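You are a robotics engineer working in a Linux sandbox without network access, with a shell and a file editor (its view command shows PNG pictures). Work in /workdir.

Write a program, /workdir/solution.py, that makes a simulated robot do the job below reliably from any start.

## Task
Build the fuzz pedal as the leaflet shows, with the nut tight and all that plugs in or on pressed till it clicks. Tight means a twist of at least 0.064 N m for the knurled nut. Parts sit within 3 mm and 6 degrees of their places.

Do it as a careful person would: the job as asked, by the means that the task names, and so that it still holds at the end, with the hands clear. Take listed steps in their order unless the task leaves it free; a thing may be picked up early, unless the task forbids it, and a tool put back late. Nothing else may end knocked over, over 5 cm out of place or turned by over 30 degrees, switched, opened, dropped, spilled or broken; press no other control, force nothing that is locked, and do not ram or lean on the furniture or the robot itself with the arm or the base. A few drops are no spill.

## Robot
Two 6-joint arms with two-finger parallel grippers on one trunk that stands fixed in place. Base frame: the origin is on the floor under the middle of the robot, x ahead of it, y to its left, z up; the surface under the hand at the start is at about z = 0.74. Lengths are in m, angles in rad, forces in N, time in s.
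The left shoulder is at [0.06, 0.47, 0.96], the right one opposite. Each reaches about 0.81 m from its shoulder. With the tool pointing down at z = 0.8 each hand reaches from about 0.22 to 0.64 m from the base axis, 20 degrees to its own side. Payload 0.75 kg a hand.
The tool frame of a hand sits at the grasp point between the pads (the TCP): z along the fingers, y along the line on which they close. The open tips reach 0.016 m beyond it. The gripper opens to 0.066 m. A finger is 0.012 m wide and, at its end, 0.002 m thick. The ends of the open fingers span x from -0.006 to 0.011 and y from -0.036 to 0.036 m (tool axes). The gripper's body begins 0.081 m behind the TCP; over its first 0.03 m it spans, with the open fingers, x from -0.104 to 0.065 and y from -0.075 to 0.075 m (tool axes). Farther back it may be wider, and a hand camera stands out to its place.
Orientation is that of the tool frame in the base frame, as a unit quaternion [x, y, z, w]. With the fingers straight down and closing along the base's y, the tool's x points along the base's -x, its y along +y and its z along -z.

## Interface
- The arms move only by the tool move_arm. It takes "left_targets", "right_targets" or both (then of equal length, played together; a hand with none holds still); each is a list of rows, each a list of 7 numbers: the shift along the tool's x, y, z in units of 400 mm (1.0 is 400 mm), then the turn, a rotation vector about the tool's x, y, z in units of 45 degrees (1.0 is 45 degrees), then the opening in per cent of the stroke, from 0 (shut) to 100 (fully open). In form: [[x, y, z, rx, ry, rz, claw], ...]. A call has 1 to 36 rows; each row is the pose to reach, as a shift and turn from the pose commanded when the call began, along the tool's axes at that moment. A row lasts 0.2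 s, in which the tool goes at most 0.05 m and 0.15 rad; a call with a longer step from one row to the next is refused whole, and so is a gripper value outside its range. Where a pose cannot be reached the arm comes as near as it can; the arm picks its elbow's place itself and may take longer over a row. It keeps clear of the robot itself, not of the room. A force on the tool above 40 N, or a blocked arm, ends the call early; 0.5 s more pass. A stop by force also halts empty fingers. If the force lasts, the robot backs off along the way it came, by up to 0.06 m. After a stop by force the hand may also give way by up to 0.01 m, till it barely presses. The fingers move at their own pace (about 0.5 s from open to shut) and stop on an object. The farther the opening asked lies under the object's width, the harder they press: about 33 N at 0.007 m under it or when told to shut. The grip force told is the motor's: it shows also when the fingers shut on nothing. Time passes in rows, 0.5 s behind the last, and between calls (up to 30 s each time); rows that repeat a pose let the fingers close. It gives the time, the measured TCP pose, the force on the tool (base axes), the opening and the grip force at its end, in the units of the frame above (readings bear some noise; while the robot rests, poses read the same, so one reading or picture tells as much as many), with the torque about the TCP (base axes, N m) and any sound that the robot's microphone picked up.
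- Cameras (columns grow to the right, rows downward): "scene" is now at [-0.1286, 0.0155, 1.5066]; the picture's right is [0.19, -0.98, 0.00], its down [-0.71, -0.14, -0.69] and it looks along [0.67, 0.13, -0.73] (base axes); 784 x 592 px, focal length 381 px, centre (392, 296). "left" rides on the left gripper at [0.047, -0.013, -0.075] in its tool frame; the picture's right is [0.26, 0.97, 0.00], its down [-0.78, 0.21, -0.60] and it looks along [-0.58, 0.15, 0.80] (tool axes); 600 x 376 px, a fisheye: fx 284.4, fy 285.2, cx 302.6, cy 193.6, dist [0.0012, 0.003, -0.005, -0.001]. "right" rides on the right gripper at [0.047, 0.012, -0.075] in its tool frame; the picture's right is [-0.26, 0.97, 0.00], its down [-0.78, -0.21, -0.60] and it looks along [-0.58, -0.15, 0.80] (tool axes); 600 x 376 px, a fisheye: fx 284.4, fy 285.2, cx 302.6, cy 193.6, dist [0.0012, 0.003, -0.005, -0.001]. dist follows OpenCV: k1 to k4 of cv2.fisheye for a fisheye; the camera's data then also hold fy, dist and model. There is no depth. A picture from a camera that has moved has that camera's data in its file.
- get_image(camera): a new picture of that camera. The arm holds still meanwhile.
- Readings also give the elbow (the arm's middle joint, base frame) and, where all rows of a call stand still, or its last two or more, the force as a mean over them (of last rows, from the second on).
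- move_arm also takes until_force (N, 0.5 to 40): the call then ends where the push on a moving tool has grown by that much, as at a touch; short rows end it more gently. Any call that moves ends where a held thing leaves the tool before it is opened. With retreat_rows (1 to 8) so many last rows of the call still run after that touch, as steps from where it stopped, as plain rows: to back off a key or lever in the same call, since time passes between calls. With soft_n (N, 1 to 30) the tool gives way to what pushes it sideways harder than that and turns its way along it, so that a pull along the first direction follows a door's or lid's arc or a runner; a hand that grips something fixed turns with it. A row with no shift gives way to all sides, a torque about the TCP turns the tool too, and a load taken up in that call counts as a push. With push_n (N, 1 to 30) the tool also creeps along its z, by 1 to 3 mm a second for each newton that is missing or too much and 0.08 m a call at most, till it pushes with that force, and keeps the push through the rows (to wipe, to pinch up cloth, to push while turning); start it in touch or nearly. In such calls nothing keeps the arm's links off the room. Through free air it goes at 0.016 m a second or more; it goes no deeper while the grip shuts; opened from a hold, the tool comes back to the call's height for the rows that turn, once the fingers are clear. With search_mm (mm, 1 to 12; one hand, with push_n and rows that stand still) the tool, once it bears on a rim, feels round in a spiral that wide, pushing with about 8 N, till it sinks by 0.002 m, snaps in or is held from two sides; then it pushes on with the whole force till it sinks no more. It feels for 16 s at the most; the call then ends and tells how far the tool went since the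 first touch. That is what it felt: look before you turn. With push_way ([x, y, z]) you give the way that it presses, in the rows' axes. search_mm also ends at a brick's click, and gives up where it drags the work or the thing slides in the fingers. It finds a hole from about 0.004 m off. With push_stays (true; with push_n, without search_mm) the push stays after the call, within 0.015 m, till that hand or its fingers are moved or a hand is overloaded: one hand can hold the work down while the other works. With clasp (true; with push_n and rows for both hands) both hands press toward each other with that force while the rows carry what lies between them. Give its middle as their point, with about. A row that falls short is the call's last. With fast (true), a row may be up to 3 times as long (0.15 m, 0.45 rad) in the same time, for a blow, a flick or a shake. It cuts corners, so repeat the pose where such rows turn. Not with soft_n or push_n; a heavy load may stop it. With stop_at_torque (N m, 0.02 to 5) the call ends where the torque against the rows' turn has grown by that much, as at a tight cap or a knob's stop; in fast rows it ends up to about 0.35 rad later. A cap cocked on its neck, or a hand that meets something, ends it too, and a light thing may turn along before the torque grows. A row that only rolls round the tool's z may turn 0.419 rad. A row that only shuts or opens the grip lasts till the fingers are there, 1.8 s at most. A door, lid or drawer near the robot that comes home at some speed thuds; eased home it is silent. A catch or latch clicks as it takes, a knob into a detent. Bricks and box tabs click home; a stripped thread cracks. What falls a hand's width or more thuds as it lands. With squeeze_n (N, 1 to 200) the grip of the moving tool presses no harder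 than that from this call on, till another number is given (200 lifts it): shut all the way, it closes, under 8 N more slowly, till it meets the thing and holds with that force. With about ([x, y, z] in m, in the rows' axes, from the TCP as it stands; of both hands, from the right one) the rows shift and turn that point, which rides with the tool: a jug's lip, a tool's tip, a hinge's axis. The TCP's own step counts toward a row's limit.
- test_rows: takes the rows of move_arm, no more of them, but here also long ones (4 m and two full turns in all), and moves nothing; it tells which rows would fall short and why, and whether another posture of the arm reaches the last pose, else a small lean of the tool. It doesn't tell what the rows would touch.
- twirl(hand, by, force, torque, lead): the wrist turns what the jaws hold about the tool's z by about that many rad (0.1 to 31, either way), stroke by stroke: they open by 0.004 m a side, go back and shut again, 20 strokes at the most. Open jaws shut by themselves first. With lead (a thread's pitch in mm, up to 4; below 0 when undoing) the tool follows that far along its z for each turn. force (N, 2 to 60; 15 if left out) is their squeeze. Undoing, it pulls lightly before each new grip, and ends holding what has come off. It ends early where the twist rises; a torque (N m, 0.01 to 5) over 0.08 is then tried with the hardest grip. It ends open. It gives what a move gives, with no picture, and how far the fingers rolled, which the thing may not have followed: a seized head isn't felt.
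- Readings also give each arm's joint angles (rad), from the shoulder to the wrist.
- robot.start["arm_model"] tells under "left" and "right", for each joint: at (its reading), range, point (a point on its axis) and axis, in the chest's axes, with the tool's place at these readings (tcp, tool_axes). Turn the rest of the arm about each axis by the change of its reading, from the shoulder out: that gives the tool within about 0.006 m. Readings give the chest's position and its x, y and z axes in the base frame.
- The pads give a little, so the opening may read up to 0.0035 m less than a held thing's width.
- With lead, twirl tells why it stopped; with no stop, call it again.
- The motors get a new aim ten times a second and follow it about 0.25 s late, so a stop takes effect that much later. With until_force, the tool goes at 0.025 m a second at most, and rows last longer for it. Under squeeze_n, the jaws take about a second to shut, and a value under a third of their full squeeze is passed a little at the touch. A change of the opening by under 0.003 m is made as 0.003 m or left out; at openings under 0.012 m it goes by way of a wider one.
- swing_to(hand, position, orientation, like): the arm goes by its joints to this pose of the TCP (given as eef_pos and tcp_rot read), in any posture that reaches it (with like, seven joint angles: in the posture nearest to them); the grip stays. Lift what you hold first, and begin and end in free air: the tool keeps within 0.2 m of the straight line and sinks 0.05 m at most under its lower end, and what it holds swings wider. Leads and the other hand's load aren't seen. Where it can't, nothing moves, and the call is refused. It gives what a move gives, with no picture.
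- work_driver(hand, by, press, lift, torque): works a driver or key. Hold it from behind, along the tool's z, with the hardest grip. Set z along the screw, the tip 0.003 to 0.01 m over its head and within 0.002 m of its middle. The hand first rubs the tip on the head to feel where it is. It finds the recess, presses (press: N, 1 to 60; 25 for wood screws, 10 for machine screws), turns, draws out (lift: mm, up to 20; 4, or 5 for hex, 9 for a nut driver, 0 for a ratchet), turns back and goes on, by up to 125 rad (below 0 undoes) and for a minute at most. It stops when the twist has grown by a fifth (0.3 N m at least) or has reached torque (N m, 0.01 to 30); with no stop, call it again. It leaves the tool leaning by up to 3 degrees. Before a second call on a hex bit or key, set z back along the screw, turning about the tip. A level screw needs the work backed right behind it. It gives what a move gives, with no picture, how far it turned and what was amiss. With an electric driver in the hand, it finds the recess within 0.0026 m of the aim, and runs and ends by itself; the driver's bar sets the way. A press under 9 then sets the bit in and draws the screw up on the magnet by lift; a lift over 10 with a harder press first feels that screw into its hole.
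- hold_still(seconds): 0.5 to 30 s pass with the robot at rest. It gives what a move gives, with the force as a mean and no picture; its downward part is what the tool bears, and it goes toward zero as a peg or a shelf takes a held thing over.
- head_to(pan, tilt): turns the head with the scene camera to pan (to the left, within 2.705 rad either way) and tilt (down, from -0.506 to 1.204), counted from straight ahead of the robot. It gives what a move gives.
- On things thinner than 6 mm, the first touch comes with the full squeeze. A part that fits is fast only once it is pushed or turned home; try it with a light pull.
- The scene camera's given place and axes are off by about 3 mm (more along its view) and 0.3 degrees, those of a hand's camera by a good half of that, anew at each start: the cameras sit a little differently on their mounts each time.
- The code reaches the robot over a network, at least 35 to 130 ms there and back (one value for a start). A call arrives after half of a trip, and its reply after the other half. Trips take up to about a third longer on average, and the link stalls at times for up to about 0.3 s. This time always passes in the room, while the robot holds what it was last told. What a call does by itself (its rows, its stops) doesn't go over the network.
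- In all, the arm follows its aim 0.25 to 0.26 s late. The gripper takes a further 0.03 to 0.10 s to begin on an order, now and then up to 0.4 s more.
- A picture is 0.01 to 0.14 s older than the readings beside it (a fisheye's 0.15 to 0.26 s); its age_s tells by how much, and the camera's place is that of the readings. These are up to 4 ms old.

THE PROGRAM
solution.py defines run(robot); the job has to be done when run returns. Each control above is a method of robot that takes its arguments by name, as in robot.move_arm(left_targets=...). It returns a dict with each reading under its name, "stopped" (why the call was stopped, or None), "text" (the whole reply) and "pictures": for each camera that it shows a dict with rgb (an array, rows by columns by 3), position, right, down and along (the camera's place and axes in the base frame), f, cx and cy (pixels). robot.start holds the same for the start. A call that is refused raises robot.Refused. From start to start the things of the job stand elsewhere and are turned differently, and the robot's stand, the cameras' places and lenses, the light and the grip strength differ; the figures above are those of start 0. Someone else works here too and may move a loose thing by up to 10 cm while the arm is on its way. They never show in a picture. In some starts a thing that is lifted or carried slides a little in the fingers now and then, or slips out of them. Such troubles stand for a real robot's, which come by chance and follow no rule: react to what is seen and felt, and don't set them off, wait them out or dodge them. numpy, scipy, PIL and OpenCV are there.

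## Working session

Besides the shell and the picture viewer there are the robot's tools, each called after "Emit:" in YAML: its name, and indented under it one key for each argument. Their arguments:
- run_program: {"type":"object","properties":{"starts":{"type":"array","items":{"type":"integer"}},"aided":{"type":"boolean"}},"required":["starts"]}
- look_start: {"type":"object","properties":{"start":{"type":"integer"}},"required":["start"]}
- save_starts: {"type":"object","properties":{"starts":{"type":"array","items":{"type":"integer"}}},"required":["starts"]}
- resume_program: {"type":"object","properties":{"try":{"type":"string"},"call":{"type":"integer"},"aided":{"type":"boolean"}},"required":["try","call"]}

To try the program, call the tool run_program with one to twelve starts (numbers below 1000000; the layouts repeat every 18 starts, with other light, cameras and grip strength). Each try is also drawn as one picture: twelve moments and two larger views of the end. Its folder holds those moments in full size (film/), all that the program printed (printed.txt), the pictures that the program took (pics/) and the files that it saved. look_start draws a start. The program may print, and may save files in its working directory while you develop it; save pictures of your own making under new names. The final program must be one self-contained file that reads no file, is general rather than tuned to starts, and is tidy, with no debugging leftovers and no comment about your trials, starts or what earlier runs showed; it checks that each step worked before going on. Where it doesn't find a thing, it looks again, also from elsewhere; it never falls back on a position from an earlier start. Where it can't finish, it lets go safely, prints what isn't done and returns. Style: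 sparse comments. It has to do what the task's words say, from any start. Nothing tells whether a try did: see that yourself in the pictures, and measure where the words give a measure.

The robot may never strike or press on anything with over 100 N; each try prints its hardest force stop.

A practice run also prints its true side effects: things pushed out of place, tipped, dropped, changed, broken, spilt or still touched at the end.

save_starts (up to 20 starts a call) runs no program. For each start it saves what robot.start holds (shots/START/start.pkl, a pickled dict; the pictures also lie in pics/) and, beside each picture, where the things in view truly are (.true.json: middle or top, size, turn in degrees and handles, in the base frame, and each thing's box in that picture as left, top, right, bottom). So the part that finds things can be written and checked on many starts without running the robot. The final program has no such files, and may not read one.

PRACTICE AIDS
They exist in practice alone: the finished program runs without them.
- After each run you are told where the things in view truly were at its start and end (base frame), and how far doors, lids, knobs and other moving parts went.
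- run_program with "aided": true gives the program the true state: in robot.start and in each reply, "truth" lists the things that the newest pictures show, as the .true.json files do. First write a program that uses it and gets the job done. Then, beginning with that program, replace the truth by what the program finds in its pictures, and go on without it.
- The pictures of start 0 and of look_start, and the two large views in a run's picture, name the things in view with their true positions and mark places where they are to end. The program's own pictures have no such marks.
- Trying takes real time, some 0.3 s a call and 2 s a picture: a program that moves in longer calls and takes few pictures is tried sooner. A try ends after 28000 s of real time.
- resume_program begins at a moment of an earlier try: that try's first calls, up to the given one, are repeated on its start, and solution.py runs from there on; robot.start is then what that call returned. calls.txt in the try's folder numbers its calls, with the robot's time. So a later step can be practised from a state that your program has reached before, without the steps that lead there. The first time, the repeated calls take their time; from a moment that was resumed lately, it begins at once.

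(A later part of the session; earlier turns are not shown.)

```bash
cd /workdir && cat src/f_arm.py src/g_find.py
```

```text
# ---------------------------------------------------------------- arms

UPPER_ARM, UPPER_ARM_BEND, FOREARM, HAND_LENGTH = hypot(0.05955, 0.3), atan2(0.05955, 0.3), 0.3, 0.1997
WRIST_TO_TOOL = np.array([[0, 0, 1.0], [0, 1, 0], [-1, 0, 0]])
JOINT_LOW = np.array([-3.0, -1.7, 0.42, -2.2, 0.2, -2.95])
JOINT_HIGH = np.array([3.0, 1.17, 2.9, 2.2, 2.1, 2.95])
DOWN = np.diag([-1.0, 1, -1])
STROKE = 0.066
STIFFNESS = np.array([43, 265, 227, 10, 90, 10])


class Trouble(Exception):
    """Something did not go as planned."""


class Linkage:
    """An arm's kinematics, and what is known of the errors in its readings."""

    def __init__(self, hand, mount):
        self.hand, self.side = hand, 1 if hand == "right" else -1
        self.shoulder = np.array([0.06, -0.47 * self.side, 0.96])
        self.mount, self.offsets, self.balance = mount, np.zeros(6), np.ones(3)

    def shift(self, step):
        self.offsets = self.offsets + step

    def forward(self, q):
        R = rot_z(self.side * q[0]) @ rot_y(q[1])
        p = self.shoulder + R @ [0.05955, 0, 0.3]
        R = R @ rot_y(q[2] - pi / 2)
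        p = p + R[:, 0] * FOREARM
        R = R @ rot_x(self.side * q[3]) @ rot_y(q[4]) @ rot_x(self.side * q[5])
        return pose(p + R[:, 0] * HAND_LENGTH, R @ WRIST_TO_TOOL)

    def joints(self, T):
        """The joint angles for a tool pose, or for each of a list of them."""
        T = np.asarray(T)
        x, y, z = (T[..., :3, 3] - T[..., :3, 2] * HAND_LENGTH - self.shoulder).T
        span = np.clip(np.sqrt(x * x + y * y + z * z), 0.05, UPPER_ARM + FOREARM - 1e-6)
        lift = np.arctan2(np.hypot(x, y), z) - np.arccos((UPPER_ARM ** 2 + span ** 2 - FOREARM ** 2) / (2 * UPPER_ARM * span))
        bend = np.arccos((span ** 2 - UPPER_ARM ** 2 - FOREARM ** 2) / (2 * UPPER_ARM * FOREARM))
        turn = np.arctan2(y, x)
        forearm = Rotation.from_euler("ZY", np.array([turn, lift + bend - pi / 2]).T)
        W = (forearm.inv().as_matrix() @ T[..., :3, :3] @ WRIST_TO_TOOL.T).T
        return np.array([self.side * turn, lift - UPPER_ARM_BEND, bend + UPPER_ARM_BEND,
                         self.side * np.arctan2(W[0, 1], -W[0, 2]), np.arctan2(np.hypot(W[0, 1], W[0, 2]), W[0, 0]),
                         self.side * np.arctan2(W[1, 0], W[2, 0])]).T

    def leeway(self, T):
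        """How far the joints are from their limits at a pose; below zero it is out of reach."""
        q = self.joints(T) - self.offsets
        return np.minimum(q - JOINT_LOW, JOINT_HIGH - q).min(-1)

    def jacobian(self, q, rider=np.eye(4)):
        T = self.forward(q) @ rider
        return np.array([offset(self.forward(q + d * 1e-6) @ rider, T) * 1e6 for d in np.eye(6)]).T

    def camera(self, read):
        return self.forward(read + self.offsets) @ self.mount

    def view(self, picture, read, gap):
        view = View(picture, self.balance)
        view.arm, view.read, view.gap = self, read, gap
        self.refresh(view)
        return view

    def refresh(self, view):
        view.T, view.balance = self.camera(view.read), np.float32(self.balance)
        view.riders = [finger.at(inv(self.mount) @ finger.T) for finger in fingers(view.gap)]


def hull_points():
    def rings(low, high, shares, across):
        u, v = np.meshgrid(np.linspace(0, 1, across[0]), np.linspace(0, 1, across[1]))
        mix = np.stack([(1 - u) * (1 - v), u * (1 - v), u * v, (1 - u) * v], -1).reshape(-1, 4)
        return np.vstack([mix @ (low + (high - low) * share) for share in shares])

    blade = rings(*np.split(FINGERS[1].prisms[0].points, 2), np.linspace(0, 1, 14) ** 1.5, (5, 2))
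    carrier = rings(*np.split(box(3, 17, -50, -81, 52, 22, "finger").points, 2), (0, 1), (5, 2))
    body = rings(*np.split(box(-19.5, 0, -81, -111, 169, 150, "finger").points, 2), (0,), (12, 11))
    return np.vstack([blade, carrier]), np.vstack([body, body[[0, 11, -12, -1]] - [0, 0, 0.03]])


FINGER_HULL, BODY_HULL = hull_points()


def hull(gap):
    """Points on the outside of a hand, in its tool frame."""
    return np.vstack([(FINGER_HULL + [0, gap / 2, 0]) * [1, s, 1] for s in (-1, 1)] + [BODY_HULL])


class Arm(Linkage):
    """Drives one arm, leaning against each joint's friction and learning how far it droops."""

    def __init__(self, robot, hand, readings):
        self.robot, self.hand, self.readings = robot, hand, readings
        super().__init__(hand, inv(self.reported) @ View(readings["pictures"][hand]).T)
        self.aim, self.aim_known = self.read, False
        self.droop, self.lean = np.zeros(6), np.zeros(6)
        self.opening, self.load = STROKE, None

    def reading(self, name):
        return np.array(self.readings[f"{self.hand}_{name}"], float)

    @property
    def reported(self):
        return pose(self.reading("eef_pos"), Rotation.from_quat(self.reading("tcp_rot")).as_matrix())

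    @property
    def read(self):
        return self.joints(self.reported)

    @property
    def tool(self):
        return self.forward(self.read + self.offsets)

    @property
    def gap(self):
        return float(self.reading("finger_gap"))

    def call(self, name, **arguments):
        reply = getattr(self.robot, name)(**arguments)
        self.readings.update(reply)
        return reply

    def send(self, aims, **options):
        """Plays joint aims as rows; gives the reply's text."""
        rows, text = [], ""
        for before, after in zip([self.aim] + list(aims), aims):
            step = offset(self.forward(after), self.forward(before))
            count = int(max(np.linalg.norm(step[:3]) / 0.046, np.linalg.norm(step[3:]) / 0.14)) + 1
            rows += list(np.linspace(before, after, count + 1)[1:])
        for part in np.array_split(np.array(rows), (len(rows) + 35) // 36):
            start = inv(self.forward(self.aim))
            steps = [offset(start @ self.forward(aim), np.eye(4)) / np.repeat([0.4, pi / 4], 3) for aim in part]
            targets = [[*step.tolist(), 100 * self.opening / STROKE] for step in steps]
            reply = self.call("move_arm", **{f"{self.hand}_targets": targets}, **options)
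            self.aim, text = part[-1], text + reply["text"]
            if reply["stopped"] or "out of reach" in reply["text"]:
                self.aim, self.aim_known = self.read, False
                raise Trouble(reply["stopped"] or "a pose was out of reach")
        return text

    def aim_for(self, q, step):
        self.lean = np.clip(self.lean + step / 0.001, -1, 1)
        return q - self.offsets + self.droop + self.lean * np.array([5.3, 8.5 + 8.5 * abs(q[1]), 7.5, 3, 2, 4.5]) * 1e-3

    def paced(self, path, stride):
        """Rows along a path of joint angles that start and end gently."""
        poses = [self.forward(q) for q in path]
        steps = np.array([offset(a, b) for a, b in zip(poses[1:], poses)])
        costs = np.maximum(np.linalg.norm(steps[:, :3], axis=1) / stride, np.linalg.norm(steps[:, 3:], axis=1) / 0.12)
        costs = np.r_[0, np.cumsum(costs + 1e-9)]
        count = int(costs[-1] + 1.7)
        marks = np.minimum((np.arange(count) + 0.5) / max(count - 1, 0.5), 1) * costs[-1]
        return list(np.array([np.interp(marks, costs, joint) for joint in np.transpose(path)]).T)

    def straight(self, start, end):
        return self.joints([nudge(start, offset(end, start) * share) for share in np.linspace(0, 1, 9)])

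    def follow(self, rows, learn=True, rest=1):
        aims = [self.aim_for(q, q - before) for before, q in zip([self.read + self.offsets] + rows, rows)]
        text = self.send(aims + aims[-1:] * rest)
        if learn:
            miss = rows[-1] - self.offsets - self.read
            self.droop = np.clip(self.droop + miss * (np.abs(self.lean) > 0.9) * [0.8, 0.8, 0.8, 0.6, 0.5, 0.6], -0.05, 0.05)
        return text

    def line(self, T, stride=0.025, **options):
        return self.follow(self.paced(self.straight(self.tool, T), stride), **options)

    def anchor(self):
        """Makes the robot's command equal to the aim again; only in free air."""
        if not self.aim_known:
            T = self.forward(self.aim)
            self.call("swing_to", hand=self.hand, position=T[:3, 3].tolist(),
                      orientation=Rotation.from_matrix(T[:3, :3]).as_quat().tolist(), like=self.reading("joint angles").tolist())
            self.aim_known = True

    def miss(self, T):
        """From the fingertips to where they would be at T."""
        return apply(T, FINGERTIP) - apply(self.tool, FINGERTIP)

    def settle(self, T, within, tries=6):
        """Creeps up to T with the three large joints, since the wrist sticks and slips."""
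        for _ in range(tries):
            miss = self.miss(T)
            if np.linalg.norm(miss * [1, 1, 0.6]) < within:
                break
            q, lean, wrist = self.read + self.offsets, self.lean.copy(), self.aim[3:]
            step = np.r_[np.linalg.solve(self.jacobian(q, pose(FINGERTIP))[:3, :3], miss).clip(-0.03, 0.03), 0, 0, 0]
            aim = np.r_[self.aim_for(q + step, 2 * step)[:3], wrist]
            self.send([aim])
            self.droop[:3] += 0.6 * (q + step - self.offsets - self.read)[:3] * (np.abs(self.lean[:3]) > 0.9)
        return np.linalg.norm(self.miss(T))

    def press(self, force, rest=2):
        """Aims the joints so that the fingertips push straight down from where they are."""
        q = self.read + self.offsets
        give = -force * self.jacobian(q, pose(FINGERTIP))[2] / STIFFNESS
        self.lean = np.zeros(6)
        aim = self.aim_for(q, give * [0, 1, 1, 0, 0, 0]) + give
        return self.send([(self.aim + aim) / 2] + [aim] * rest)

    def grip(self, opening):
        self.opening = min(opening, STROKE)
        return self.send([self.aim] * 2)

    def look(self):
        return self.view(self.robot.get_image(camera=self.hand)["pictures"][self.hand], self.read, self.gap)




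# ---------------------------------------------------------------- finding the parts

WORK_AREA = np.array([[0.14, -0.58], [0.78, 0.5]])
FAR = 0.42


def blobs(view, key):
    """Patches of a colour: pixel, place over the table, area in mm2, and whether all of it shows."""
    mask = np.uint8((agreement(view.look, COLOURS.index(key)) > 0) & view.clear)
    mask = cv2.morphologyEx(mask, cv2.MORPH_CLOSE, np.ones((3, 3), np.uint8))
    _, labels, stats, centres = cv2.connectedComponentsWithStats(mask)
    cut = set(np.unique(labels[cv2.dilate(np.uint8(~view.clear), np.ones((3, 3), np.uint8)) > 0]))
    places = view.on_level(centres, TABLE + 8 * MM)
    ranges = np.linalg.norm(places - view.T[:3, 3], axis=1)
    areas = stats[:, cv2.CC_STAT_AREA] * (ranges / MM / view.focal[0]) ** 2
    wanted = (stats[:, cv2.CC_STAT_AREA] >= 10) & (ranges < FAR) & (places[:, :2] > WORK_AREA[0]).all(1) & (places[:, :2] < WORK_AREA[1]).all(1)
    return [(centres[i], places[i], areas[i], i not in cut) for i in np.nonzero(wanted)[0] if i]


def clusters(points, radius):
    """Index lists of the points that lie together, the fullest first."""
    points, groups = np.array(points).reshape(-1, 3), []
    near = np.linalg.norm(points[:, None] - points, axis=2) < radius
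    while near.any():
        groups.append(np.nonzero(near[near.sum(1).argmax()])[0])
        near[groups[-1]] = near[:, groups[-1]] = False
    return groups


def resting(model, R, place, level=TABLE):
    """The pose of a model that lies on a level, turned by R, with its main piece over place."""
    return pose([*(place[:2] - (R @ model.centres[0])[:2]), level - (model.points @ R[2]).min()], R)


class Patch:
    """What a view shows on a level grid round a place, to be compared with a model laid there."""

    def __init__(self, view, model, key, place, reach, scene):
        self.eye, self.key, self.shifts = view.T[:3, 3], COLOURS.index(key), 0
        self.cell = min(model.radius / 14, 2.5 * MM)
        self.margin = int(reach / self.cell)
        half = int(1.15 * (model.radius + min(model.radius, 0.015)) / self.cell) + self.margin
        steps = np.arange(-half, half + 1) * self.cell
        points = place + np.stack(np.meshgrid(steps, steps, [0]), -1)[:, :, 0]
        uv = np.float32(view.project(points))
        rays = unit(points - self.eye)
        others = [body for body in scene + view.others if np.linalg.norm(body.centre - place) < body.model.radius + 2 * half * self.cell]
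        self.seen = np.float32((cv2.remap(np.uint8(view.clear), uv, None, cv2.INTER_NEAREST) > 0) &
                               (cast(others, self.eye, rays.reshape(-1, 3))[1] < 0).reshape(uv.shape[:2]))
        inner = slice(self.margin, len(steps) - self.margin)
        self.rays, look = rays[inner, inner], cv2.remap(view.look, uv, None, cv2.INTER_LINEAR)
        slack = np.ones((3, 3) if model.radius > 0.04 else (1, 1), np.uint8)
        self.agree = {c: cv2.dilate(np.float32(agreement(look, c)), slack) * self.seen for c in {*model.colours, self.key}}

    def compare(self, body):
        """For each shift of the body: its likeness, and the share of it in sight."""
        prism = body.model.cast(apply(inv(body.T), self.eye), self.rays.reshape(-1, 3) @ body.T[:3, :3])[1]
        colour = np.where(prism < 0, -1, body.model.colours[prism]).reshape(self.rays.shape[:2])
        shape = np.uint8(colour >= 0)
        ring = np.float32(cv2.dilate(shape, np.ones((7, 7), np.uint8)) - cv2.dilate(shape, np.ones((3, 3), np.uint8)))
        layers = {c: np.float32(colour == c) for c in np.unique(colour[colour >= 0])}
        weights = {c: (layer.sum() + 10) ** -0.5 for c, layer in layers.items()}
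        total = sum(weights[c] * layers[c].sum() for c in layers)
        likeness = sum(cv2.matchTemplate(self.agree[c], layers[c] * weights[c], cv2.TM_CCORR) for c in layers) / total
        likeness -= cv2.matchTemplate(np.maximum(self.agree[self.key], 0), ring, cv2.TM_CCORR) / ring.sum()
        return likeness, cv2.matchTemplate(self.seen, np.float32(shape), cv2.TM_CCORR) / shape.sum()


def best_views(views, place, scene, count):
    def merit(view):
        uv = view.project(place + np.array([[0, 0, 0], [1, 0, 0], [-1, 0, 0], [0, 1, 0], [0, -1, 0]]) * 0.012)
        uv = uv[view.inside(uv)]
        shown = (view.colours_at(scene, uv)[1] < 0).sum() if len(uv) else 0
        distance = np.linalg.norm(place - view.T[:3, 3])
        return shown ** 2 / distance * (distance < FAR)

    merits = np.array([merit(view) for view in views])
    return [views[i] for i in np.argsort(-merits)[:count] if merits[i] > 0.3 * merits.max()]


def likeness(views, body, key, scene):
    """How well the colours of the pictures go with a body."""
    place = apply(body.T, body.model.centres[0])
    sums = np.sum([Patch(view, body.model, key, place, 0, scene).compare(body) for view in views], 0).ravel()
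    return sums[0] / (sums[1] + 0.1)


def fit_resting(views, body, scene, reaches):
    """Fits a body that lies on a level; gives how well the pictures bear it out."""
    fit = Fit(scene).free(body, [8, 8, 0.3], [0.5, 0.5, 15]).see(views, [body])
    for view in views[1:]:
        fit.free(view, 0.5, 0.15)
    before = [view.T for view in views]
    fit.solve(reaches)
    for view, T in zip(views, before):
        view.T = T
    return fit.support()


def recognise(views, name, part, place, reach, scene, levels=(TABLE,)):
    """The best pose of a part within reach of a place, as (score, body)."""
    model, guesses = part.model, []
    for R, level in itertools.product(part.rests, levels):
        middle = apply(resting(model, R, place, level), model.centres[0])
        patches = [Patch(view, model, part.key, middle, reach, scene) for view in views]
        cell, margin = patches[0].cell, patches[0].margin
        turns = part.turns if abs(R[2, 2]) > 0.9 else 1
        count = int(2.6 * model.radius / cell / turns) if turns else 1
        for yaw in np.arange(count) * 2 * pi / (count * (turns or 1)):
            body = Body(name, model, resting(model, rot_z(yaw) @ R, place, level))
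            alike, shown = np.sum([patch.compare(body) for patch in patches], 0)
            score = alike / (shown + 0.3 * len(views))
            row, column = np.unravel_index(score.argmax(), score.shape)
            body.shift(np.array([column - margin, row - margin, 0, 0, 0, 0]) * cell)
            guesses.append((score.max(), body))
    guesses.sort(key=lambda guess: -guess[0])
    pixels = np.clip(1.5 * cell * views[0].focal[0] / np.linalg.norm(place - views[0].T[:3, 3]), 3, 8)
    results = []
    for score, body in guesses:
        if score < max(guesses[0][0] - 0.12, 0.05) or len(results) == 4:
            break
        if all(np.abs(body.points - other.points).max() > 0.45 * model.radius for _, other in results):
            support = fit_resting(views, body, scene, (pixels, 0.6 * pixels, 1.8))
            results.append(((support + likeness(views, body, part.key, scene)) / 2, body))
    return max(results, key=lambda result: result[0], default=(0.0, None))


def twins(name):
    return 2 if name.startswith("transistor") else 1


def find_parts(views, parts, scene):
    """Looks for these parts (name: Part) wherever the views show their colours; gives name: (score, body)."""
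    found, scene = {}, list(scene)
    for key in ("orange", "board", "brass", "teal", "purple", "green", "red", "blue", "yellow", "gold", "white", "black"):
        names = [name for name, part in parts.items() if part.key == key]
        if not names:
            continue
        part = parts[names[0]]
        large = part.model.radius > 0.04
        seeds = [place for view in views for uv, place, area, _ in blobs(view, key)
                 if min(0.2 * part.area, 300) < area < 2.5 * part.area and view.colours_at(scene, uv[None])[1][0] < 0]
        results = []
        for group in clusters(seeds, 0.06 if large else 0.012)[:3 + 2 * len(names)]:
            place = np.mean([seeds[i] for i in group], 0)
            chosen = best_views(views, place, scene, 2 if large else 3)
            for name in names if chosen else ():
                levels = (TABLE + STAND_HEIGHT, TABLE) if name in STANDS else (TABLE,)
                score, body = recognise(chosen, name, parts[name], place, 0.06 if large else 0.01, scene, levels)
                if body:
                    results.append((score, body))
            if all(sum(score > 0.6 and body.name == name for score, body in results) >= twins(name) for name in names):
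                break
        for score, body in sorted(results, key=lambda result: -result[0]):
            taken = any(other.distance(body.centre[None])[0] < 4 * MM for other in scene if other.name != f"{body.name} stand")
            if score > 0.28 and body.name not in found and not taken:
                found[body.name] = score, body
                scene.append(body)
    return found


class Spot(Outline):
    """A point seen at a pixel, in the guise of an outline."""

    def __init__(self, view, body, uv):
        self.view, self.body, self.points, self.uv, self.normal = view, body, np.zeros((2, 3)), np.array([uv, uv]), np.eye(2)
        self.miss, self.trust, self.quality = np.zeros(2), np.full(2, 0.3), np.ones(2)


class Calibration(Fit):
    """A fit in which each view is tied to its arm, whose joints read wrong by unknown offsets."""

    def __init__(self, views, scene=()):
        super().__init__(scene)
        self.views, self.arms = views, list(dict.fromkeys(view.arm for view in views))
        self.nodes = views + self.arms

    def normal_equations(self, scale):
        H, g = super().normal_equations(scale)
        root = 1 / np.repeat([0.6 * MM, 0.003], 3)
        for view in self.views:
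            k = np.r_[self.columns(view), self.columns(view.arm)]
            J = np.c_[np.eye(6), -view.arm.jacobian(view.read + view.arm.offsets, view.arm.mount)] * root[:, None]
            H[np.ix_(k, k)] += J.T @ J
            g[k] -= J.T @ (root * offset(view.T, view.arm.camera(view.read)))
        for arm in self.arms:
            k = self.columns(arm)
            H[k, k] += np.eye(6) / 0.03 ** 2
            g[k] -= arm.offsets / 0.03 ** 2
        return H, g


def calibrate_roughly(views):
    """Finds the joint offsets that make the views agree on where the coloured patches are."""
    keys = {"red": 340, "yellow": 340, "blue": 340, "purple": 380, "green": 380, "gold": 150, "teal": 900}
    seen = {key: [(view, uv) for view in views for uv, _, area, whole in blobs(view, key) if whole and 0.5 < area / size < 1.6]
            for key, size in keys.items()}
    for radius, scale in ((0.045, 12), (0.025, 6), (0.012, 3), (0.008, 2)):
        fit = Calibration(views)
        for sightings in seen.values():
            places = [view.on_level(uv, TABLE + 8 * MM) for view, uv in sightings]
            for group in clusters(places, radius):
                if len(group) > 1:
                    mark = Body("mark", None, pose(np.mean([places[i] for i in group], 0)))
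                    fit.free(mark, [50, 50, 1.5], 1)
                    fit.outlines += [Spot(sightings[i][0], mark, sightings[i][1]) for i in group]
        for factor in (2, 1.4, 1, 1):
            fit.step(factor * scale)


def calibrate_finely(views, bodies):
    fit = Calibration(views, bodies)
    for body in bodies:
        fit.free(body, [50, 50, 0.3], [0.3, 0.3, 10])
        fit.see([view for view in views if np.linalg.norm(body.centre - view.T[:3, 3]) < 0.34], [body])
    return fit.solve((3, 2, 1.5))


def balance_colours(views):
    """Sets each camera's gains so that the table comes out mid grey."""
    table = np.stack(np.meshgrid(np.linspace(0.3, 0.6, 15), np.linspace(-0.2, 0.2, 15), [TABLE]), -1).reshape(-1, 3)
    pixels = []
    for view in views:
        uv = view.project(table)
        u, v = uv[view.inside(uv)].astype(int).T
        pixels.append(view.raw[v, u][view.clear[v, u]] + 1.0)
    pixels = np.vstack(pixels)
    level = pixels.mean(1, keepdims=True)
    return PALETTE["table"][0] / (np.median(level) * np.median(pixels / level, 0))


def fit_mount(views):
    """The camera's pose on the hand, from where it sees the fingers."""
    eye = copy.copy(views[0])
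    eye.T, eye.riders = eye.arm.mount, []
    fit = Fit().free(eye, 1.5, 0.2)
    for reach in (7, 5, 3, 2, 1.5):
        fit.outlines = []
        for view in views:
            eye.raw, pair = view.raw, fingers(view.gap)
            for finger in pair:
                outline = Outline(eye, finger, pair)
                outline.inner[:] = BLACK
                outline.trust *= np.where(outline.points[:, 2] > -0.015, 1, 0.1)
                outline.match(reach)
                fit.outlines.append(outline)
        for scale in (1.0, 0.7):
            fit.step(scale * reach)
    return eye.T
```

```bash
cd /workdir && cat src/h_plan.py src/i_moves.py
```

```text
# ---------------------------------------------------------------- planning

class Bench:
    """What stands on the table, and the room that it leaves."""

    def __init__(self):
        self.bodies, self.far = {}, 0.61
        self.fence = ConvexHull(CORE)

    def mark_out(self):
        """The parts show how far the free table top reaches."""
        points = np.vstack([body.points[:, :2] for body in self.bodies.values()] + [self.fence.points])
        self.fence, self.far = ConvexHull(points), max(self.far, points[:, 0].max() + 8 * MM)

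    def outside(self, points):
        return (points[..., :2] @ self.fence.equations[:, :2].T + self.fence.equations[:, 2]).max(-1)

    def ground(self, points):
        """The height to stay above: table, strange things at the sides, leaflets at the back."""
        sides = np.clip(2 * (self.outside(points) - 0.03), 0, 0.09) * (np.abs(points[..., 1]) > 0.2)
        return TABLE + np.maximum(sides, 2.8 * (points[..., 0] - self.far))

    def others(self, name=None):
        return [body for body in self.bodies.values() if body.name != name]

    def room(self, points, name, limit):
        """Each point's distance from the ground and from all bodies but one, if under limit."""
        room = np.minimum(points[:, 2] - self.ground(points), limit)
        for body in self.others(name):
            local = apply(inv(body.T), points)
            near = np.nonzero(((local > body.model.low - limit) & (local < body.model.high + limit)).all(1))[0]
            if len(near):
                room[near] = np.minimum(room[near], body.model.distance(local[near]))
        return room

    def free_space(self, points, name):
        """How far places on the table are from the nearest body but one, or from its known extent."""
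        gaps = 0.01 - self.outside(points)
        for body in self.others(name):
            sides = body.footprint
            gaps = np.minimum(gaps, (points[..., :2] @ sides[:, :2].T + sides[:, 2]).max(-1))
        return gaps

    def gap_round(self, body):
        return self.free_space(apply(body.T, body.model.lattice), body.name).min()

    def clearance(self, T, gap, name):
        """The room round a hand, in units of the least that will do."""
        points = hull(gap)
        return (self.room(apply(T, points), name, 0.012) / (0.4 * MM + 0.035 * (FINGERTIP[2] - points[:, 2]))).min()

    def lift_needed(self, points, name):
        needed = (self.ground(points) - points[:, 2]).max()
        for body in self.others(name):
            near = np.linalg.norm(points[:, :2] - body.centre[:2], axis=1) < body.model.radius + 0.015
            if near.any():
                needed = max(needed, body.points[:, 2].max() - points[near, 2].min())
        return max(needed + 0.015, 0.0)

    def travel(self, arm, T):
        """Up, across just over everything on the way, and straight down to T."""
        points, name = hull(max(arm.opening, arm.gap))[::3], arm.load and arm.load.name
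        if arm.load:
            points = np.vstack([points, arm.load.points])

        def lifted(T):
            return raised(T, self.lift_needed(apply(T, points), name))

        start, end = lifted(arm.tool), lifted(T)
        if not arm.aim_known:
            arm.line(start, learn=False)
            arm.anchor()
        poses = [arm.forward(q) for q in np.linspace(arm.joints(start), arm.joints(end), 40)]
        lifts = ndimage.maximum_filter1d([self.lift_needed(apply(P, points), name) for P in poses], 5)
        poses = [raised(P, lift) for P, lift in zip(poses, ndimage.uniform_filter1d(lifts, 3))]
        legs = [arm.straight(arm.tool, poses[0]), arm.joints(poses), arm.straight(poses[-1], T)]
        legs = [np.clip(leg, JOINT_LOW + arm.offsets - 0.03, JOINT_HIGH + arm.offsets + 0.03) for leg in legs]
        arm.follow([q for leg, stride in zip(legs, (0.025, 0.035, 0.025)) for q in arm.paced(leg, stride)])


CORE = np.array([[0.3, -0.2], [0.3, 0.2], [0.58, 0.2], [0.58, -0.2]])


class Move:
    """A way for an arm to take a body to a goal; grasp is the tool's pose in the body's frame."""

    def __init__(self, arm, body, grasp, width, spare, goal):
        self.arm, self.body, self.grasp, self.width, self.spare, self.goal = arm, body, grasp, width, spare, goal


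def grasps(body, holds, steepest):
    """Tool poses that pinch a body with a level closing line, each with its hold and merit."""
    R, found = body.T[:3, :3], []
    for hold in holds:
        if hold.axis is not None:
            closings = [s * R[:, hold.axis] for s in (-1, 1)]
        elif abs(R[2, 2]) > 0.9:
            closings = [rot_z(a * DEG)[:, 0] for a in range(0, 360, 15)]
        else:
            closings = [s * unit(np.cross(UP, R[:, 2])) for s in (-1, 1)]
        for y, tilt, depth in itertools.product(closings, np.arange(-49, 50, 7) * DEG, hold.depths):
            if abs(y[2]) < 0.3 and abs(tilt) <= steepest:
                z = unit(np.cross(y, UP) * sin(tilt) + np.cross(y, np.cross(y, UP)) * cos(tilt))
                tip = apply(body.T, hold.centre) + z * (depth - 5 * MM * abs(sin(tilt))) / cos(tilt)
                turn = np.array([np.cross(y, z), y, z]).T
                found.append((pose(tip - turn @ FINGERTIP, turn), hold, hold.merit + 80 * (depth - hold.depths[0])))
    return found


def ease(arm, tools):
    """How well an arm manages these tool poses; minus infinity where it does not."""
    higher = tools + pose([0, 0, 0.05]) - np.eye(4)
    leeway = np.minimum(arm.leeway(tools), arm.leeway(higher))
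    lowest = (tools[:, 2, :3] @ BODY_HULL[[0, 11, -16, -5]].T).min(1) + tools[:, 2, 3]
    return np.where((leeway > 0) & (lowest > TABLE + 3 * MM), np.minimum(leeway / 0.3, 1) - 2 * (1 + tools[:, 2, 2]), -np.inf)


class Planner:
    """Chooses arms, grasps and places to set things down."""

    def __init__(self, bench, arms):
        self.bench, self.arms, self.builder, self.parts = bench, arms, None, dict(KIT)

    def taking(self, body, tool, hold):
        """The spare opening with which the hand can go down round a body, and its merit."""
        if body.distance(apply(tool, hull(hold.width + 1.2 * MM)[:2 * len(FINGER_HULL)])).min() < 0:
            return 0, -np.inf
        for spare, merit in ((12 * MM, 0), (8 * MM, -0.3), (5 * MM, -0.8)):
            spare = min(spare, STROKE - hold.width)
            clearance = min(self.bench.clearance(tool, hold.width + s, body.name) for s in (0, spare))
            if clearance >= 1:
                return spare, merit + min(clearance, 3) / 4
        return 0, -np.inf

    def transfer(self, body, goal_sets, arms, steepest=pi, facing=None):
        """The best move of a body to each set of goal poses in turn, where there is one.

        facing is a point on whose side the camera should be at the goal.
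        """
        options = grasps(body, self.parts[body.name].holds, steepest)
        if not options:
            return
        tools, takes = np.array([tool for tool, _, _ in options]), {}
        starts = np.array([ease(arm, tools) + [merit for _, _, merit in options] for arm in arms])
        for goals in goal_sets:
            pairs = []
            for arm, start in zip(arms, starts):
                usable = np.nonzero(start > -np.inf)[0]
                for goal in goals if len(usable) else ():
                    ends = goal @ inv(body.T) @ tools[usable]
                    merits = start[usable] + ease(arm, ends)
                    if facing is not None:
                        merits += 0.4 * np.clip(ends[:, :2, 0] @ (facing - goal[:3, 3])[:2] / 0.02, -1, 1)
                    pairs += [(merits[k], arm, usable[k], goal, ends[k]) for k in np.nonzero(merits > -np.inf)[0]]
            best, tried = (-np.inf, None), 0
            for merit, arm, i, goal, end in sorted(pairs, key=lambda pair: -pair[0]):
                if merit + 1.5 < best[0] or tried > (40 if best[1] else 250):
                    break
                hold = options[i][1]
                if i not in takes:
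                    takes[i] = self.taking(body, tools[i], hold)
                    if not takes[i][0]:
                        starts[:, i] = -np.inf
                if takes[i][0]:
                    tried += 1
                    clearance = self.bench.clearance(end, hold.width + LET_GO, body.name)
                    merit += takes[i][1] + min(clearance, 3) / 4
                    if clearance >= 1 and merit > best[0]:
                        best = merit, Move(arm, body, inv(body.T) @ tools[i], hold.width, takes[i][0], goal)
            if best[1]:
                yield best[1]

    def fitting(self, body):
        """The move that takes a body straight to its place on the pedal, if there is one."""
        part, pedal = self.parts[body.name], self.bench.bodies["base"]
        if body.T[2, 2] < 0.95:
            return None
        place = raised(pedal.T @ part.place, WASHER_DROP * (body.name == "washer"))
        count = part.turns or 12
        goals = [place @ pose(R=rot_z(2 * pi * k / count)) for k in range(count)]
        thin = body.name in STANDS
        return next(self.transfer(body, [goals], self.arms if thin else [self.builder], 36 * DEG if thin else 0.0,
                                  pedal.centre), None)

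    def spots(self, body):
        """Free places on the table within easy reach of the builder, the best first."""
        places = np.array([(x, y, TABLE) for x in np.arange(0.22, 0.6, 0.015) for y in np.arange(-0.36, 0.36, 0.015)])
        gaps = self.bench.free_space(places, body.name) - min(body.model.radius, 0.035)
        reach = np.linalg.norm((places - self.builder.shoulder)[:, :2], axis=1)
        merits = np.minimum(gaps, 0.03) / 0.015 - np.maximum(np.abs(reach - 0.45) - 0.08, 0) / 0.04
        merits -= np.linalg.norm(places - body.centre, axis=1) / 0.15
        chosen = []
        for i in np.argsort(-merits):
            if gaps[i] > 0.006 and 0.25 < reach[i] < 0.585 and all(np.linalg.norm(places[i] - p) > 0.035 for p in chosen):
                chosen.append(places[i])
        return chosen[:25]

    def staging(self, body):
        """A move that sets a body down where, and how, it is easier to take on."""
        R, spots = body.T[:3, :3], self.spots(body)
        tipped = angle_between(R[:, 2], UP)
        hinge = unit(np.cross(R[:, 2], UP)) if 0.3 < tipped < 2.8 else R[:, 1]

        def search(turns, good):
            sets = ([resting(body.model, rot_z(yaw) @ rot(hinge * turn) @ R, spot)
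                     for yaw in np.arange(12) * pi / 6 for turn in turns] for spot in spots)
            clear = ([goal for goal in goals if self.bench.gap_round(body.at(goal)) > 0.008] for goals in sets)
            return next((move for move in self.transfer(body, clear, self.arms) if good(body.at(move.goal))), None)

        if tipped < 0.3:
            return search([0], self.fitting)
        if tipped > 2.3:
            return search([pi / 2, -pi / 2], lambda lying: True)
        return search([tipped, tipped - 8 * DEG, tipped - 16 * DEG], lambda leaning: self.fitting(settled(leaning))) or search([0], self.can_tilt)

    def workplace(self, thin):
        """Chooses the builder, and gives the move (or None) that sets the pedal where it and these thin parts serve."""
        pedal = self.bench.bodies["base"]
        outline = pedal.model.lattice[pedal.model.lattice[:, 2] == 0]
        work = np.array([part.place[:3, 3] for part in KIT.values()])
        poses = np.array([pedal.T] + [pose([x, y, TABLE], rot_z(yaw * DEG)) for x in np.arange(0.25, 0.52, 0.015)
                                      for y in np.arange(-0.24, 0.24, 0.015) for yaw in range(0, 360, 15)])

        def placed(points):
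            return (poses[:, :3, :3] @ points.T + poses[:, :3, 3:]).transpose(0, 2, 1)

        gaps = self.bench.free_space(placed(outline), "base").min(1)
        reaches = np.array([np.linalg.norm((placed(work) - arm.shoulder)[..., :2], axis=2).max(1) for arm in self.arms])
        merits = np.minimum(gaps, 0.03) / 0.015 - np.maximum(reaches - 0.54, 0) / 0.03 - np.maximum(reaches[::-1] - 0.62, 0) / 0.1
        merits[:, 0] += 1
        merits[(reaches > 0.585) | (gaps < 0.006)] = -np.inf
        tried = []
        for k, i in zip(*np.unravel_index(np.argsort(-merits, axis=None), merits.shape)):
            if merits[k, i] == -np.inf or len(tried) > 60:
                break
            if any(k == j and np.abs(apply(T, work) - apply(poses[i], work)).max() < 0.025 for j, T in tried):
                continue
            tried.append((k, poses[i]))
            self.builder, self.bench.bodies["base"] = self.arms[k], pedal.at(poses[i])
            serves = all(self.fitting(self.bench.bodies[name]) for name in thin)
            self.bench.bodies["base"] = pedal
            move = serves and i and next(self.transfer(pedal, [[poses[i]]], self.arms), None)
            if serves and (move or not i):
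                print("workplace", self.builder.hand, poses[i][:2, 3], heading(poses[i][:, 1]) / DEG, "gap", gaps[i], reaches[:, i], len(tried))
                return move or None
        raise Trouble("there is no room to build in")

    def viewpoint(self, place, earlier, active, height=0.085):
        """An arm and a tool pose that show a place from another side than the earlier views did."""
        best = -np.inf, None, None
        seen = [unit(view.T[:3, 3] - place) for view in earlier]
        for arm in self.arms:
            outward = unit((place - arm.shoulder) * [1, 1, 0])
            turns = [rot(np.cross(outward, UP) * lean * DEG) @ rot_z(yaw * DEG) @ DOWN
                     for lean in (-15, 0, 20, 40) for yaw in range(0, 360, 30)]
            tools = np.array([pose(place - R @ [0.015, 0, height], R) for R in turns])
            for merit, T in zip(ease(arm, tools), tools):
                side = unit(apply(T, arm.mount[:3, 3]) - place)
                merit += 2 * min([angle_between(side, other) for other in seen] + [0.6]) + 0.7 * (arm is active)
                if merit > best[0]:
                    T = raised(T, self.bench.lift_needed(apply(T, hull(STROKE)), None))
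                    merit -= 20 * (T[2, 3] - place[2] - height)
                    best = max(best, (merit if arm.leeway(T) > 0 else -np.inf, arm, T), key=lambda choice: choice[0])
        return best[1:]

    def add(self, name):
        """Makes a fitted part a piece of the pedal."""
        part, pedal = KIT[name], copy.copy(self.parts["base"])
        pedal.model = Model(pedal.model.prisms + [prism.moved(part.place) for prism in part.model.prisms])
        if part.model.radius > 0.04:
            pedal.key, pedal.area = part.key, part.area
        self.parts["base"] = pedal
        self.bench.bodies["base"].model = pedal.model
        self.bench.bodies.pop(name, None)

    def can_tilt(self, body):
        """Whether the builder can take a lying body with its hand well over toward the body's top."""
        options = [o for o in grasps(body, self.parts[body.name].holds, pi) if angle_between(-o[0][:3, 2], body.T[:3, 2]) < 56 * DEG + max(-body.T[2, 2], 0)]
        eases = ease(self.builder, np.array([tool for tool, _, _ in options])) if options else []
        return any(e > 0 and self.taking(body, tool, hold)[1] > 0.4 for e, (tool, hold, _) in zip(eases, options))


def settled(body):
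    """A body that was let go nearly upright, once it has fallen onto its foot."""
    axis = np.cross(body.T[:3, 2], UP)
    if body.T[2, 2] < 0.9:
        return body
    return body.at(resting(body.model, rot(unit(axis) * angle_between(body.T[:3, 2], UP)) @ body.T[:3, :3],
                           apply(body.T, body.model.centres[0])))


LET_GO, WASHER_DROP = 4 * MM, 2.5 * MM
ORDER = ["battery", "board", "transistor 1", "transistor 2", "black jack", "white jack", "blue pot", "yellow pot", "red pot",
         "switch", "cover", "washer", "nut", "cap", "blue knob", "yellow knob", "red knob"]
```

```bash
cd /workdir && cat src/j_job.py dev/harness.py dev/x5.py dev/build.sh dev/tplan.py
```

```text
# ---------------------------------------------------------------- the job

SURVEY = np.array([[0.68, -0.24, 2.46, -0.05, 1.03, -0.6], [0.18, 0.27, 1.83, -0.13, 1.07, -1.58],
                   [0.39, 0.67, 1.13, -0.19, 1.12, -2.69], [0.76, 0.27, 1.83, -0.13, 1.05, -1.79],
                   [0.97, 0.37, 1.74, 0.02, 0.98, -0.61], [0.9, 0.56, 1.41, -0.3, 1.11, -0.14],
                   [0.74, 0.71, 1.24, -0.06, 0.97, -0.02], [0.77, 0.7, 1.22, 0.3, 1.29, 0.74],
                   [0.59, 0.92, 0.73, -0.02, 1.43, 0.07], [0.31, 0.47, 1.51, 0.04, 1.28, 0.03],
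                   [0.56, 0.39, 1.63, 0.13, 1.09, 1.56], [0.65, 0.17, 1.98, 0.02, 0.88, 2.73],
                   [0.17, 0.55, 1.34, 0.03, 0.96, 2.77]])
PARKED = np.array([-0.15, 0.0, 2.0, 0.0, 1.14, 0.0])


class Job:
    def __init__(self, robot):
        readings = dict(robot.start)
        self.arms = [Arm(robot, hand, readings) for hand in HANDS]
        self.bench, self.active, self.missing = Bench(), None, {}
        self.planner = Planner(self.bench, self.arms)

    def use(self, arm):
        """Only one hand at a time is over the table."""
        if self.active not in (None, arm):
            self.bench.travel(self.active, self.active.forward(PARKED))
        self.active = arm

    def survey(self):
        for arm in self.arms:
            self.bench.travel(arm, arm.forward(PARKED))
        views = []
        for arm in self.arms:
            self.use(arm)
            own = []
            for q in SURVEY:
                self.bench.travel(arm, arm.forward(q))
                own.append(arm.look())
            arm.balance = balance_colours(own)
            arm.refresh(own[0])
            arm.mount = fit_mount(own[:8])
            views += [arm.view(view.picture, view.read, view.gap) for view in own]
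        calibrate_roughly(views)
        found = find_parts(views, KIT, [])
        calibrate_finely(views, [body for score, body in found.values() if score > 0.4])
        self.bench.bodies = {name: body for name, (_, body) in found.items()}
        for name, model in STANDS.items():
            self.bench.bodies[f"{name} stand"] = Body(f"{name} stand", model, self.bench.bodies[name].T)
        self.bench.mark_out()
        self.views = views
        print({n: round(s, 2) for n, (s, b) in found.items()})

    def peer(self, place, earlier=()):
        """A close view of a place, or None if no hand gets there."""
        arm, T = self.planner.viewpoint(place, earlier, self.active)
        if arm:
            self.use(arm)
            arm.opening = STROKE
            self.bench.travel(arm, T)
            return arm.look()

    def search(self, name):
        """Looks for a part in widening rings round where it was last known to be."""
        last, views = self.missing[name] * [1, 1, 0] + [0, 0, TABLE], []
        rings = [last + rot_z(a * DEG)[:, 0] * r for r, step in ((0.07, 120), (0.16, 60)) for a in range(0, 360, step)]
        for place in [last, last] + [place for place in rings if self.bench.outside(place) < 0.04]:
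            views += filter(None, [self.peer(place, views)])
            score, body = find_parts(views, {name: self.planner.parts[name]}, self.bench.others()).get(name, (0, None))
            if body: note("search", views[-1], [body], self.bench.others(), score, np.r_[body.centre - last, 0, 0, 0])
            if len(views) > 1 and score > max(0.5 - 0.03 * len(views), 0.3):
                self.bench.bodies[name] = body
                del self.missing[name]
                return
        raise Trouble(f"the {name} cannot be found")

    def lose(self, body):
        self.bench.bodies.pop(body.name, None)
        self.missing[body.name] = body.centre

    def back_off(self):
        """After trouble: the hand clear of everything, and empty."""
        arm = self.active
        if arm.load:
            self.lose(arm.load.at(arm.tool @ arm.load.T))
            arm.load = None
        arm.grip(arm.gap + 0.006)
        arm.line(raised(arm.tool, 0.03), learn=False)

    def locate(self, body, view):
        """Corrects the pose of a body on the table from a close view."""
        part, scene = self.planner.parts[body.name], self.bench.others(body.name)
        level = body.points[:, 2].min()
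        trial, centre = body.at(body.T), body.centre
        shift = best_shift([Outline(view, trial, scene)], 14)
        trial.shift(np.r_[view.on_level(view.project(centre) + shift, centre[2]) - centre, 0, 0, 0])
        score = (fit_resting([view], trial, scene, (4, 2.5, 1.5)) + likeness([view], trial, part.key, scene)) / 2
        note("locate", view, [trial], scene, score, offset(trial.T, body.T))
        if score < 0.3:
            self.lose(body)
            raise Trouble(f"the {body.name} is not where it was")
        body.T = trial.T

    def inspect(self, arm, view):
        """Corrects the pose of the load in the hand."""
        load, part = arm.load, self.planner.parts[arm.load.name]
        tool = view.T @ inv(arm.mount)
        scene = self.bench.others(load.name)
        results = []
        for slide, turn in [(0, 0)] + list(itertools.product((0, 3, -3, 6, -6, 9, -9), (0, 12, -12)))[1:]:
            trial = load.at(tool @ pose(FINGERTIP + [slide * MM, 0, 0], rot_y(turn * DEG)) @ pose(-FINGERTIP) @ load.T)
            fit = Fit(scene).free(trial, [2, 0.3, 1.5], [1.5, 5, 3], axes=tool[:3, :3]).see([view], [trial]).solve((6, 4, 2.5, 1.5))
            results.append(((fit.support() + likeness([view], trial, part.key, scene)) / 2, trial))
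            if results[0][0] > 0.42:
                break
        score, trial = max(results, key=lambda result: result[0])
        note(f"inspect {len(results)}", view, [trial], scene, score, offset(inv(tool) @ trial.T, load.T))
        load.T = inv(tool) @ trial.T
        return score

    def take(self, move):
        arm, body = move.arm, move.body
        self.use(arm)
        arm.opening = move.width + move.spare
        self.bench.travel(arm, raised(body.T @ move.grasp, HOVER))
        self.locate(body, arm.look())
        T = body.T @ move.grasp
        arm.line(raised(T, 0.018))
        tips = apply(T, hull(move.width))[:, 2].min() - TABLE
        arm.line(raised(T, -1.5 * MM * (tips < 1.2 * MM)), learn=False)
        print("take", body.name, "miss", arm.miss(T) * 1e3)
        arm.grip(0)
        print("gap", arm.gap, move.width, arm.reading("grip_force"), "miss", arm.miss(T) * 1e3)
        held = inv(arm.tool) @ body.T
        held[1, 3] = inv(move.grasp)[1, 3]
        arm.load = body.at(pose(held[:3, 3], inv(move.grasp)[:3, :3]))
        del self.bench.bodies[body.name]
        arm.line(raised(arm.tool, 0.02))
        self.inspect(arm, arm.look())

    def let_go(self, move):
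        arm = move.arm
        body = arm.load.at(arm.tool @ arm.load.T)
        arm.grip(move.width + LET_GO)
        arm.load = None
        return body

    def put_down(self, move):
        arm = move.arm
        T = move.goal @ inv(arm.load.T)
        self.bench.travel(arm, raised(T, 0.012))
        self.inspect(arm, arm.look())
        T = move.goal @ inv(arm.load.T)
        arm.line(raised(T, -1.5 * MM), stride=0.006, learn=False)
        print("put", arm.miss(T) * 1e3, arm.reading("ft_force"))
        body = self.let_go(move)
        self.bench.bodies[body.name] = settled(body)
        arm.line(raised(arm.tool, 0.02))

    def sight(self, arm, place):
        """Fits the pedal and the load in one view; gives the load's goal."""
        view, pedal = arm.look(), self.bench.bodies["base"]
        tool = view.T @ inv(arm.mount)
        load, scene = arm.load.at(tool @ arm.load.T), self.bench.others("base")
        before = pedal.T
        fit = Fit(scene).see([view], [pedal, load]).free(pedal, [3, 3, 1], [0.5, 0.5, 2])
        fit.free(load, [1.5, 0.3, 0.7], [1, 3, 2], axes=tool[:3, :3]).solve((6, 4, 2.5, 1.5))
        note("sight", view, [load, pedal], scene, fit.support(load), offset(inv(tool) @ load.T, arm.load.T))
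        print("     pedal", round(fit.support(pedal), 2), offset(pedal.T, before) * np.repeat([1e3, 1 / DEG], 3),
              "load on pedal", offset(inv(pedal.T) @ load.T, place) * np.repeat([1e3, 1 / DEG], 3))
        arm.load.T = inv(tool) @ load.T
        return pedal.T @ place @ inv(arm.load.T)

    def approach(self, move):
        arm, part = move.arm, KIT[move.body.name]
        place = move.place
        self.bench.travel(arm, raised(self.bench.bodies["base"].T @ place @ inv(arm.load.T), part.entry + 0.016))
        T = self.sight(arm, place)
        arm.line(raised(T, part.entry + 0.007), stride=0.005)
        T = self.sight(arm, place)
        return T


HOVER = 0.04


# ================= development harness =================
import pickle, os, time, io
np.set_printoptions(precision=2, suppress=True, linewidth=200)
BORING = ("left_", "right_", "chest", "head", "time_s", "left joints", "right joints")


class Tap:
    def __init__(self, robot):
        self.__dict__.update(robot=robot, start=robot.start, count=0, Refused=robot.Refused, quiet=False)

    def __getattr__(self, name):
        def call(**kw):
            self.count += 1
            r = getattr(self.robot, name)(**kw)
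            extra = [l for l in r["text"].split("\n") if l and not l.startswith(BORING)] if name != "get_image" else []
            if extra:
                print(f"   [{self.count} {name}]", " | ".join(extra))
            return r
        return call


class Pk(pickle.Pickler):
    def persistent_id(self, o):
        if isinstance(o, Tap): return ("robot",)
        if isinstance(o, type) and globals().get(o.__name__) is o and o.__module__ == __name__: return ("class", o.__name__)
        if isinstance(o, Model):
            for k, p in KIT.items():
                if p.model is o: return ("kit", k)
            for k, m in FINGERS.items():
                if m is o: return ("finger", k)
        if isinstance(o, np.ndarray) and o.ndim == 3 and o.dtype == np.uint8:
            if id(o) not in SAVED:
                SAVED[id(o)] = o, f"{HERE}/im{len(SAVED):04d}.png"
                cv2.imwrite(SAVED[id(o)][1], o[:, :, ::-1])
            return ("im", SAVED[id(o)][1])
        return None

    def reducer_override(self, o):
        if isinstance(o, View):
            return object.__new__, (View,), {k: v for k, v in o.__dict__.items() if k not in ("look", "clear")}
        if type(o).__module__ == __name__ and not isinstance(o, (type, Exception)) and hasattr(o, "__dict__"):
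            return object.__new__, (type(o),), o.__dict__
        return NotImplemented


SAVED, HERE, LOADED = {}, os.getcwd(), {}


def dump(name, o):
    with open(name + ".pkl", "wb") as f:
        Pk(f).dump(o)


def load(path, robot=None):
    class Un(pickle.Unpickler):
        def persistent_load(self, k):
            if k[0] == "robot": return robot
            if k[0] == "class": return globals()[k[1]]
            if k[0] == "kit": return KIT[k[1]].model
            if k[0] == "finger": return FINGERS[k[1]]
            f = k[1] if os.path.exists(k[1]) else os.path.join(os.path.dirname(path), os.path.basename(k[1]))
            if f not in LOADED:
                LOADED[f] = np.ascontiguousarray(cv2.imread(f)[:, :, ::-1]); SAVED[id(LOADED[f])] = LOADED[f], f
            return LOADED[f]
    return Un(open(path, "rb")).load()


def checkpoint(job, tag=""):
    n = job.arms[0].robot.count
    dump(f"ck{n}", job)
    print(f"== checkpoint {n} {tag} t={job.arms[0].readings['time_s']} real={time.time() - T0:.0f}")


def resume(robot, path):
    tap = Tap(robot)
    tap.count = int(path.split("ck")[-1][:-4])
    return load(path, tap)


T0 = time.time()
NOTES = []


def note(tag, view, bodies, scene, score, d):
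    print(f"  note {len(NOTES)} {tag} {bodies[0].name} score {score:.2f} d", d[:3] * 1e3, d[3:] / DEG)
    NOTES.append((tag, copy.copy(view), [b.at(b.T) for b in bodies], [b.at(b.T) for b in scene], score))
    dump(f"note{len(NOTES) - 1}", NOTES[-1])



LOG, plain_send = [], Arm.send


def logged_send(self, aims, **options):
    text = plain_send(self, aims, **options)
    LOG.append((self.hand, self.aim_known and not options, self.aim, self.read, self.reading("ft_force"), self.reading("moment"), self.lean.copy()))
    pickle.dump(LOG, open("log.pkl", "wb"))
    return text


Arm.send = logged_send


def start0(robot):
    job = resume(robot, '/workdir/runs/010_start0/ck59.pkl'); B = job.bench; job.missing = {}
    for b in B.bodies.values(): b.traced = None
    for name, model in STANDS.items(): B.bodies[f"{name} stand"] = Body(f"{name} stand", model, B.bodies[name].T)
    job.planner = Planner(B, job.arms); B.bodies['base'].T[2, 3] = TABLE
    return job
def fetch(job,name):
    P,B=job.planner,job.bench
    for i in range(7):
        try:
            if name in job.missing: job.search(name)
            m=P.fitting(B.bodies[name])
            if m:
                m.place=inv(B.bodies['base'].T)@m.goal
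                job.take(m)
                return m,job.approach(m)
            m=P.staging(B.bodies[name]); job.take(m); job.put_down(m)
        except Trouble as e:
            print('TROUBLE',e); job.back_off()
def fit_in(job,name,offs=()):
    m,T=fetch(job,name); arm=m.arm; part=KIT[name]
    for off in list(offs)+[(0,0)]*5:
        G=nudge(T,np.r_[job.bench.bodies['base'].T[:3,:2]@off*MM,0,0,0])
        arm.line(raised(G,part.entry+.002),stride=.0015)
        a=arm.miss(T)*1e3
        arm.line(raised(G,-.001),stride=.0012,learn=False)
        b=arm.miss(T)*1e3; f=arm.reading('ft_force')
        arm.press(5)
        c=arm.miss(T)*1e3; R=job.bench.bodies['base'].T[:3,:3]
        print('TRY',off,'above',-a@R,'down',-b@R,f,'press5',-c@R,arm.reading('ft_force'))
        height=-c[2]
        T=job.sight(arm,m.place)
        if height<part.entry*1e3-1.3 and not any(off): break
        arm.line(raised(arm.tool,part.entry+.007-height*MM),stride=.004,learn=False)
        T=job.sight(arm,m.place)
    for f in (10,15,20,25,30):
        text=arm.press(f)
        print('PRESS',f,-arm.miss(T)*1e3,arm.reading('ft_force'))
        if 'click' in text: break
    arm.press(1)
    job.sight(arm,m.place)
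    job.let_go(m); arm.line(raised(arm.tool,.03),learn=False)
    job.planner.add(name)
def run(robot):
    job=start0(robot); P=job.planner
    m=P.workplace(list(STANDS))
    job.take(m); job.put_down(m)
    fit_in(job,'battery'); fit_in(job,'board')
    checkpoint(job)
    fit_in(job,'white jack',[(2,0),(0,1.5),(-1.2,0),(0,-1)])
    checkpoint(job)
#!/bin/bash
cd /workdir; cat src/*.py > solution.py; [ -n "$1" ] && cat dev/harness.py "$1" >> solution.py; python3 -m py_compile solution.py && wc -l solution.py
exec(open('/workdir/dev/L2.py').read())
sys.path.insert(0,'/workdir/dev'); from lay import truth
def layout(n):
    B=Bench(); 
    for k,T in truths(truth(n)):
        if k in B.bodies: k='transistor 2'
        B.bodies[k]=Body(k,KIT[k].model,T)
        if k in STANDS: B.bodies[k+' stand']=Body(k+' stand',STANDS[k],T)
    B.mark_out(); return B
def desc(m):
    a,b=m.body.T@m.grasp,m.goal@m.grasp; t=lambda T:angle_between(T[:3,2],-UP)/DEG
    return f"{m.arm.hand[0]}{t(a):.0f}>{t(b):.0f}"+(f"~{m.spare*1e3:.0f}" if m.spare<.01 else '')
for n in map(int,sys.argv[1:]):
    B=layout(n); P=Planner(B,[Linkage(h,NOM[h]) for h in HANDS]); out=[]; t0=time.time()
    try: m=P.workplace([k for k in STANDS if k in B.bodies])
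    except Trouble as e: print(n,e,time.time()-t0); continue
    if m: out.append('base '+desc(m)); B.bodies['base'].T=m.goal
    t1=time.time()
    for k in ORDER:
        if k in B.bodies:
            o=[]
            for i in range(4):
                b=B.bodies[k]; m=P.fitting(b)
                if m: o.append(desc(m)); break
                m=P.staging(b)
                if not m: o.append('FAIL'); break
                o.append(desc(m)); B.bodies[k]=settled(b.at(m.goal))
            out.append(k+' '+','.join(o))
        P.add(k)
    print(n,'; '.join(out),f'{t1-t0:.0f}s {time.time()-t1:.0f}s',flush=True)
```

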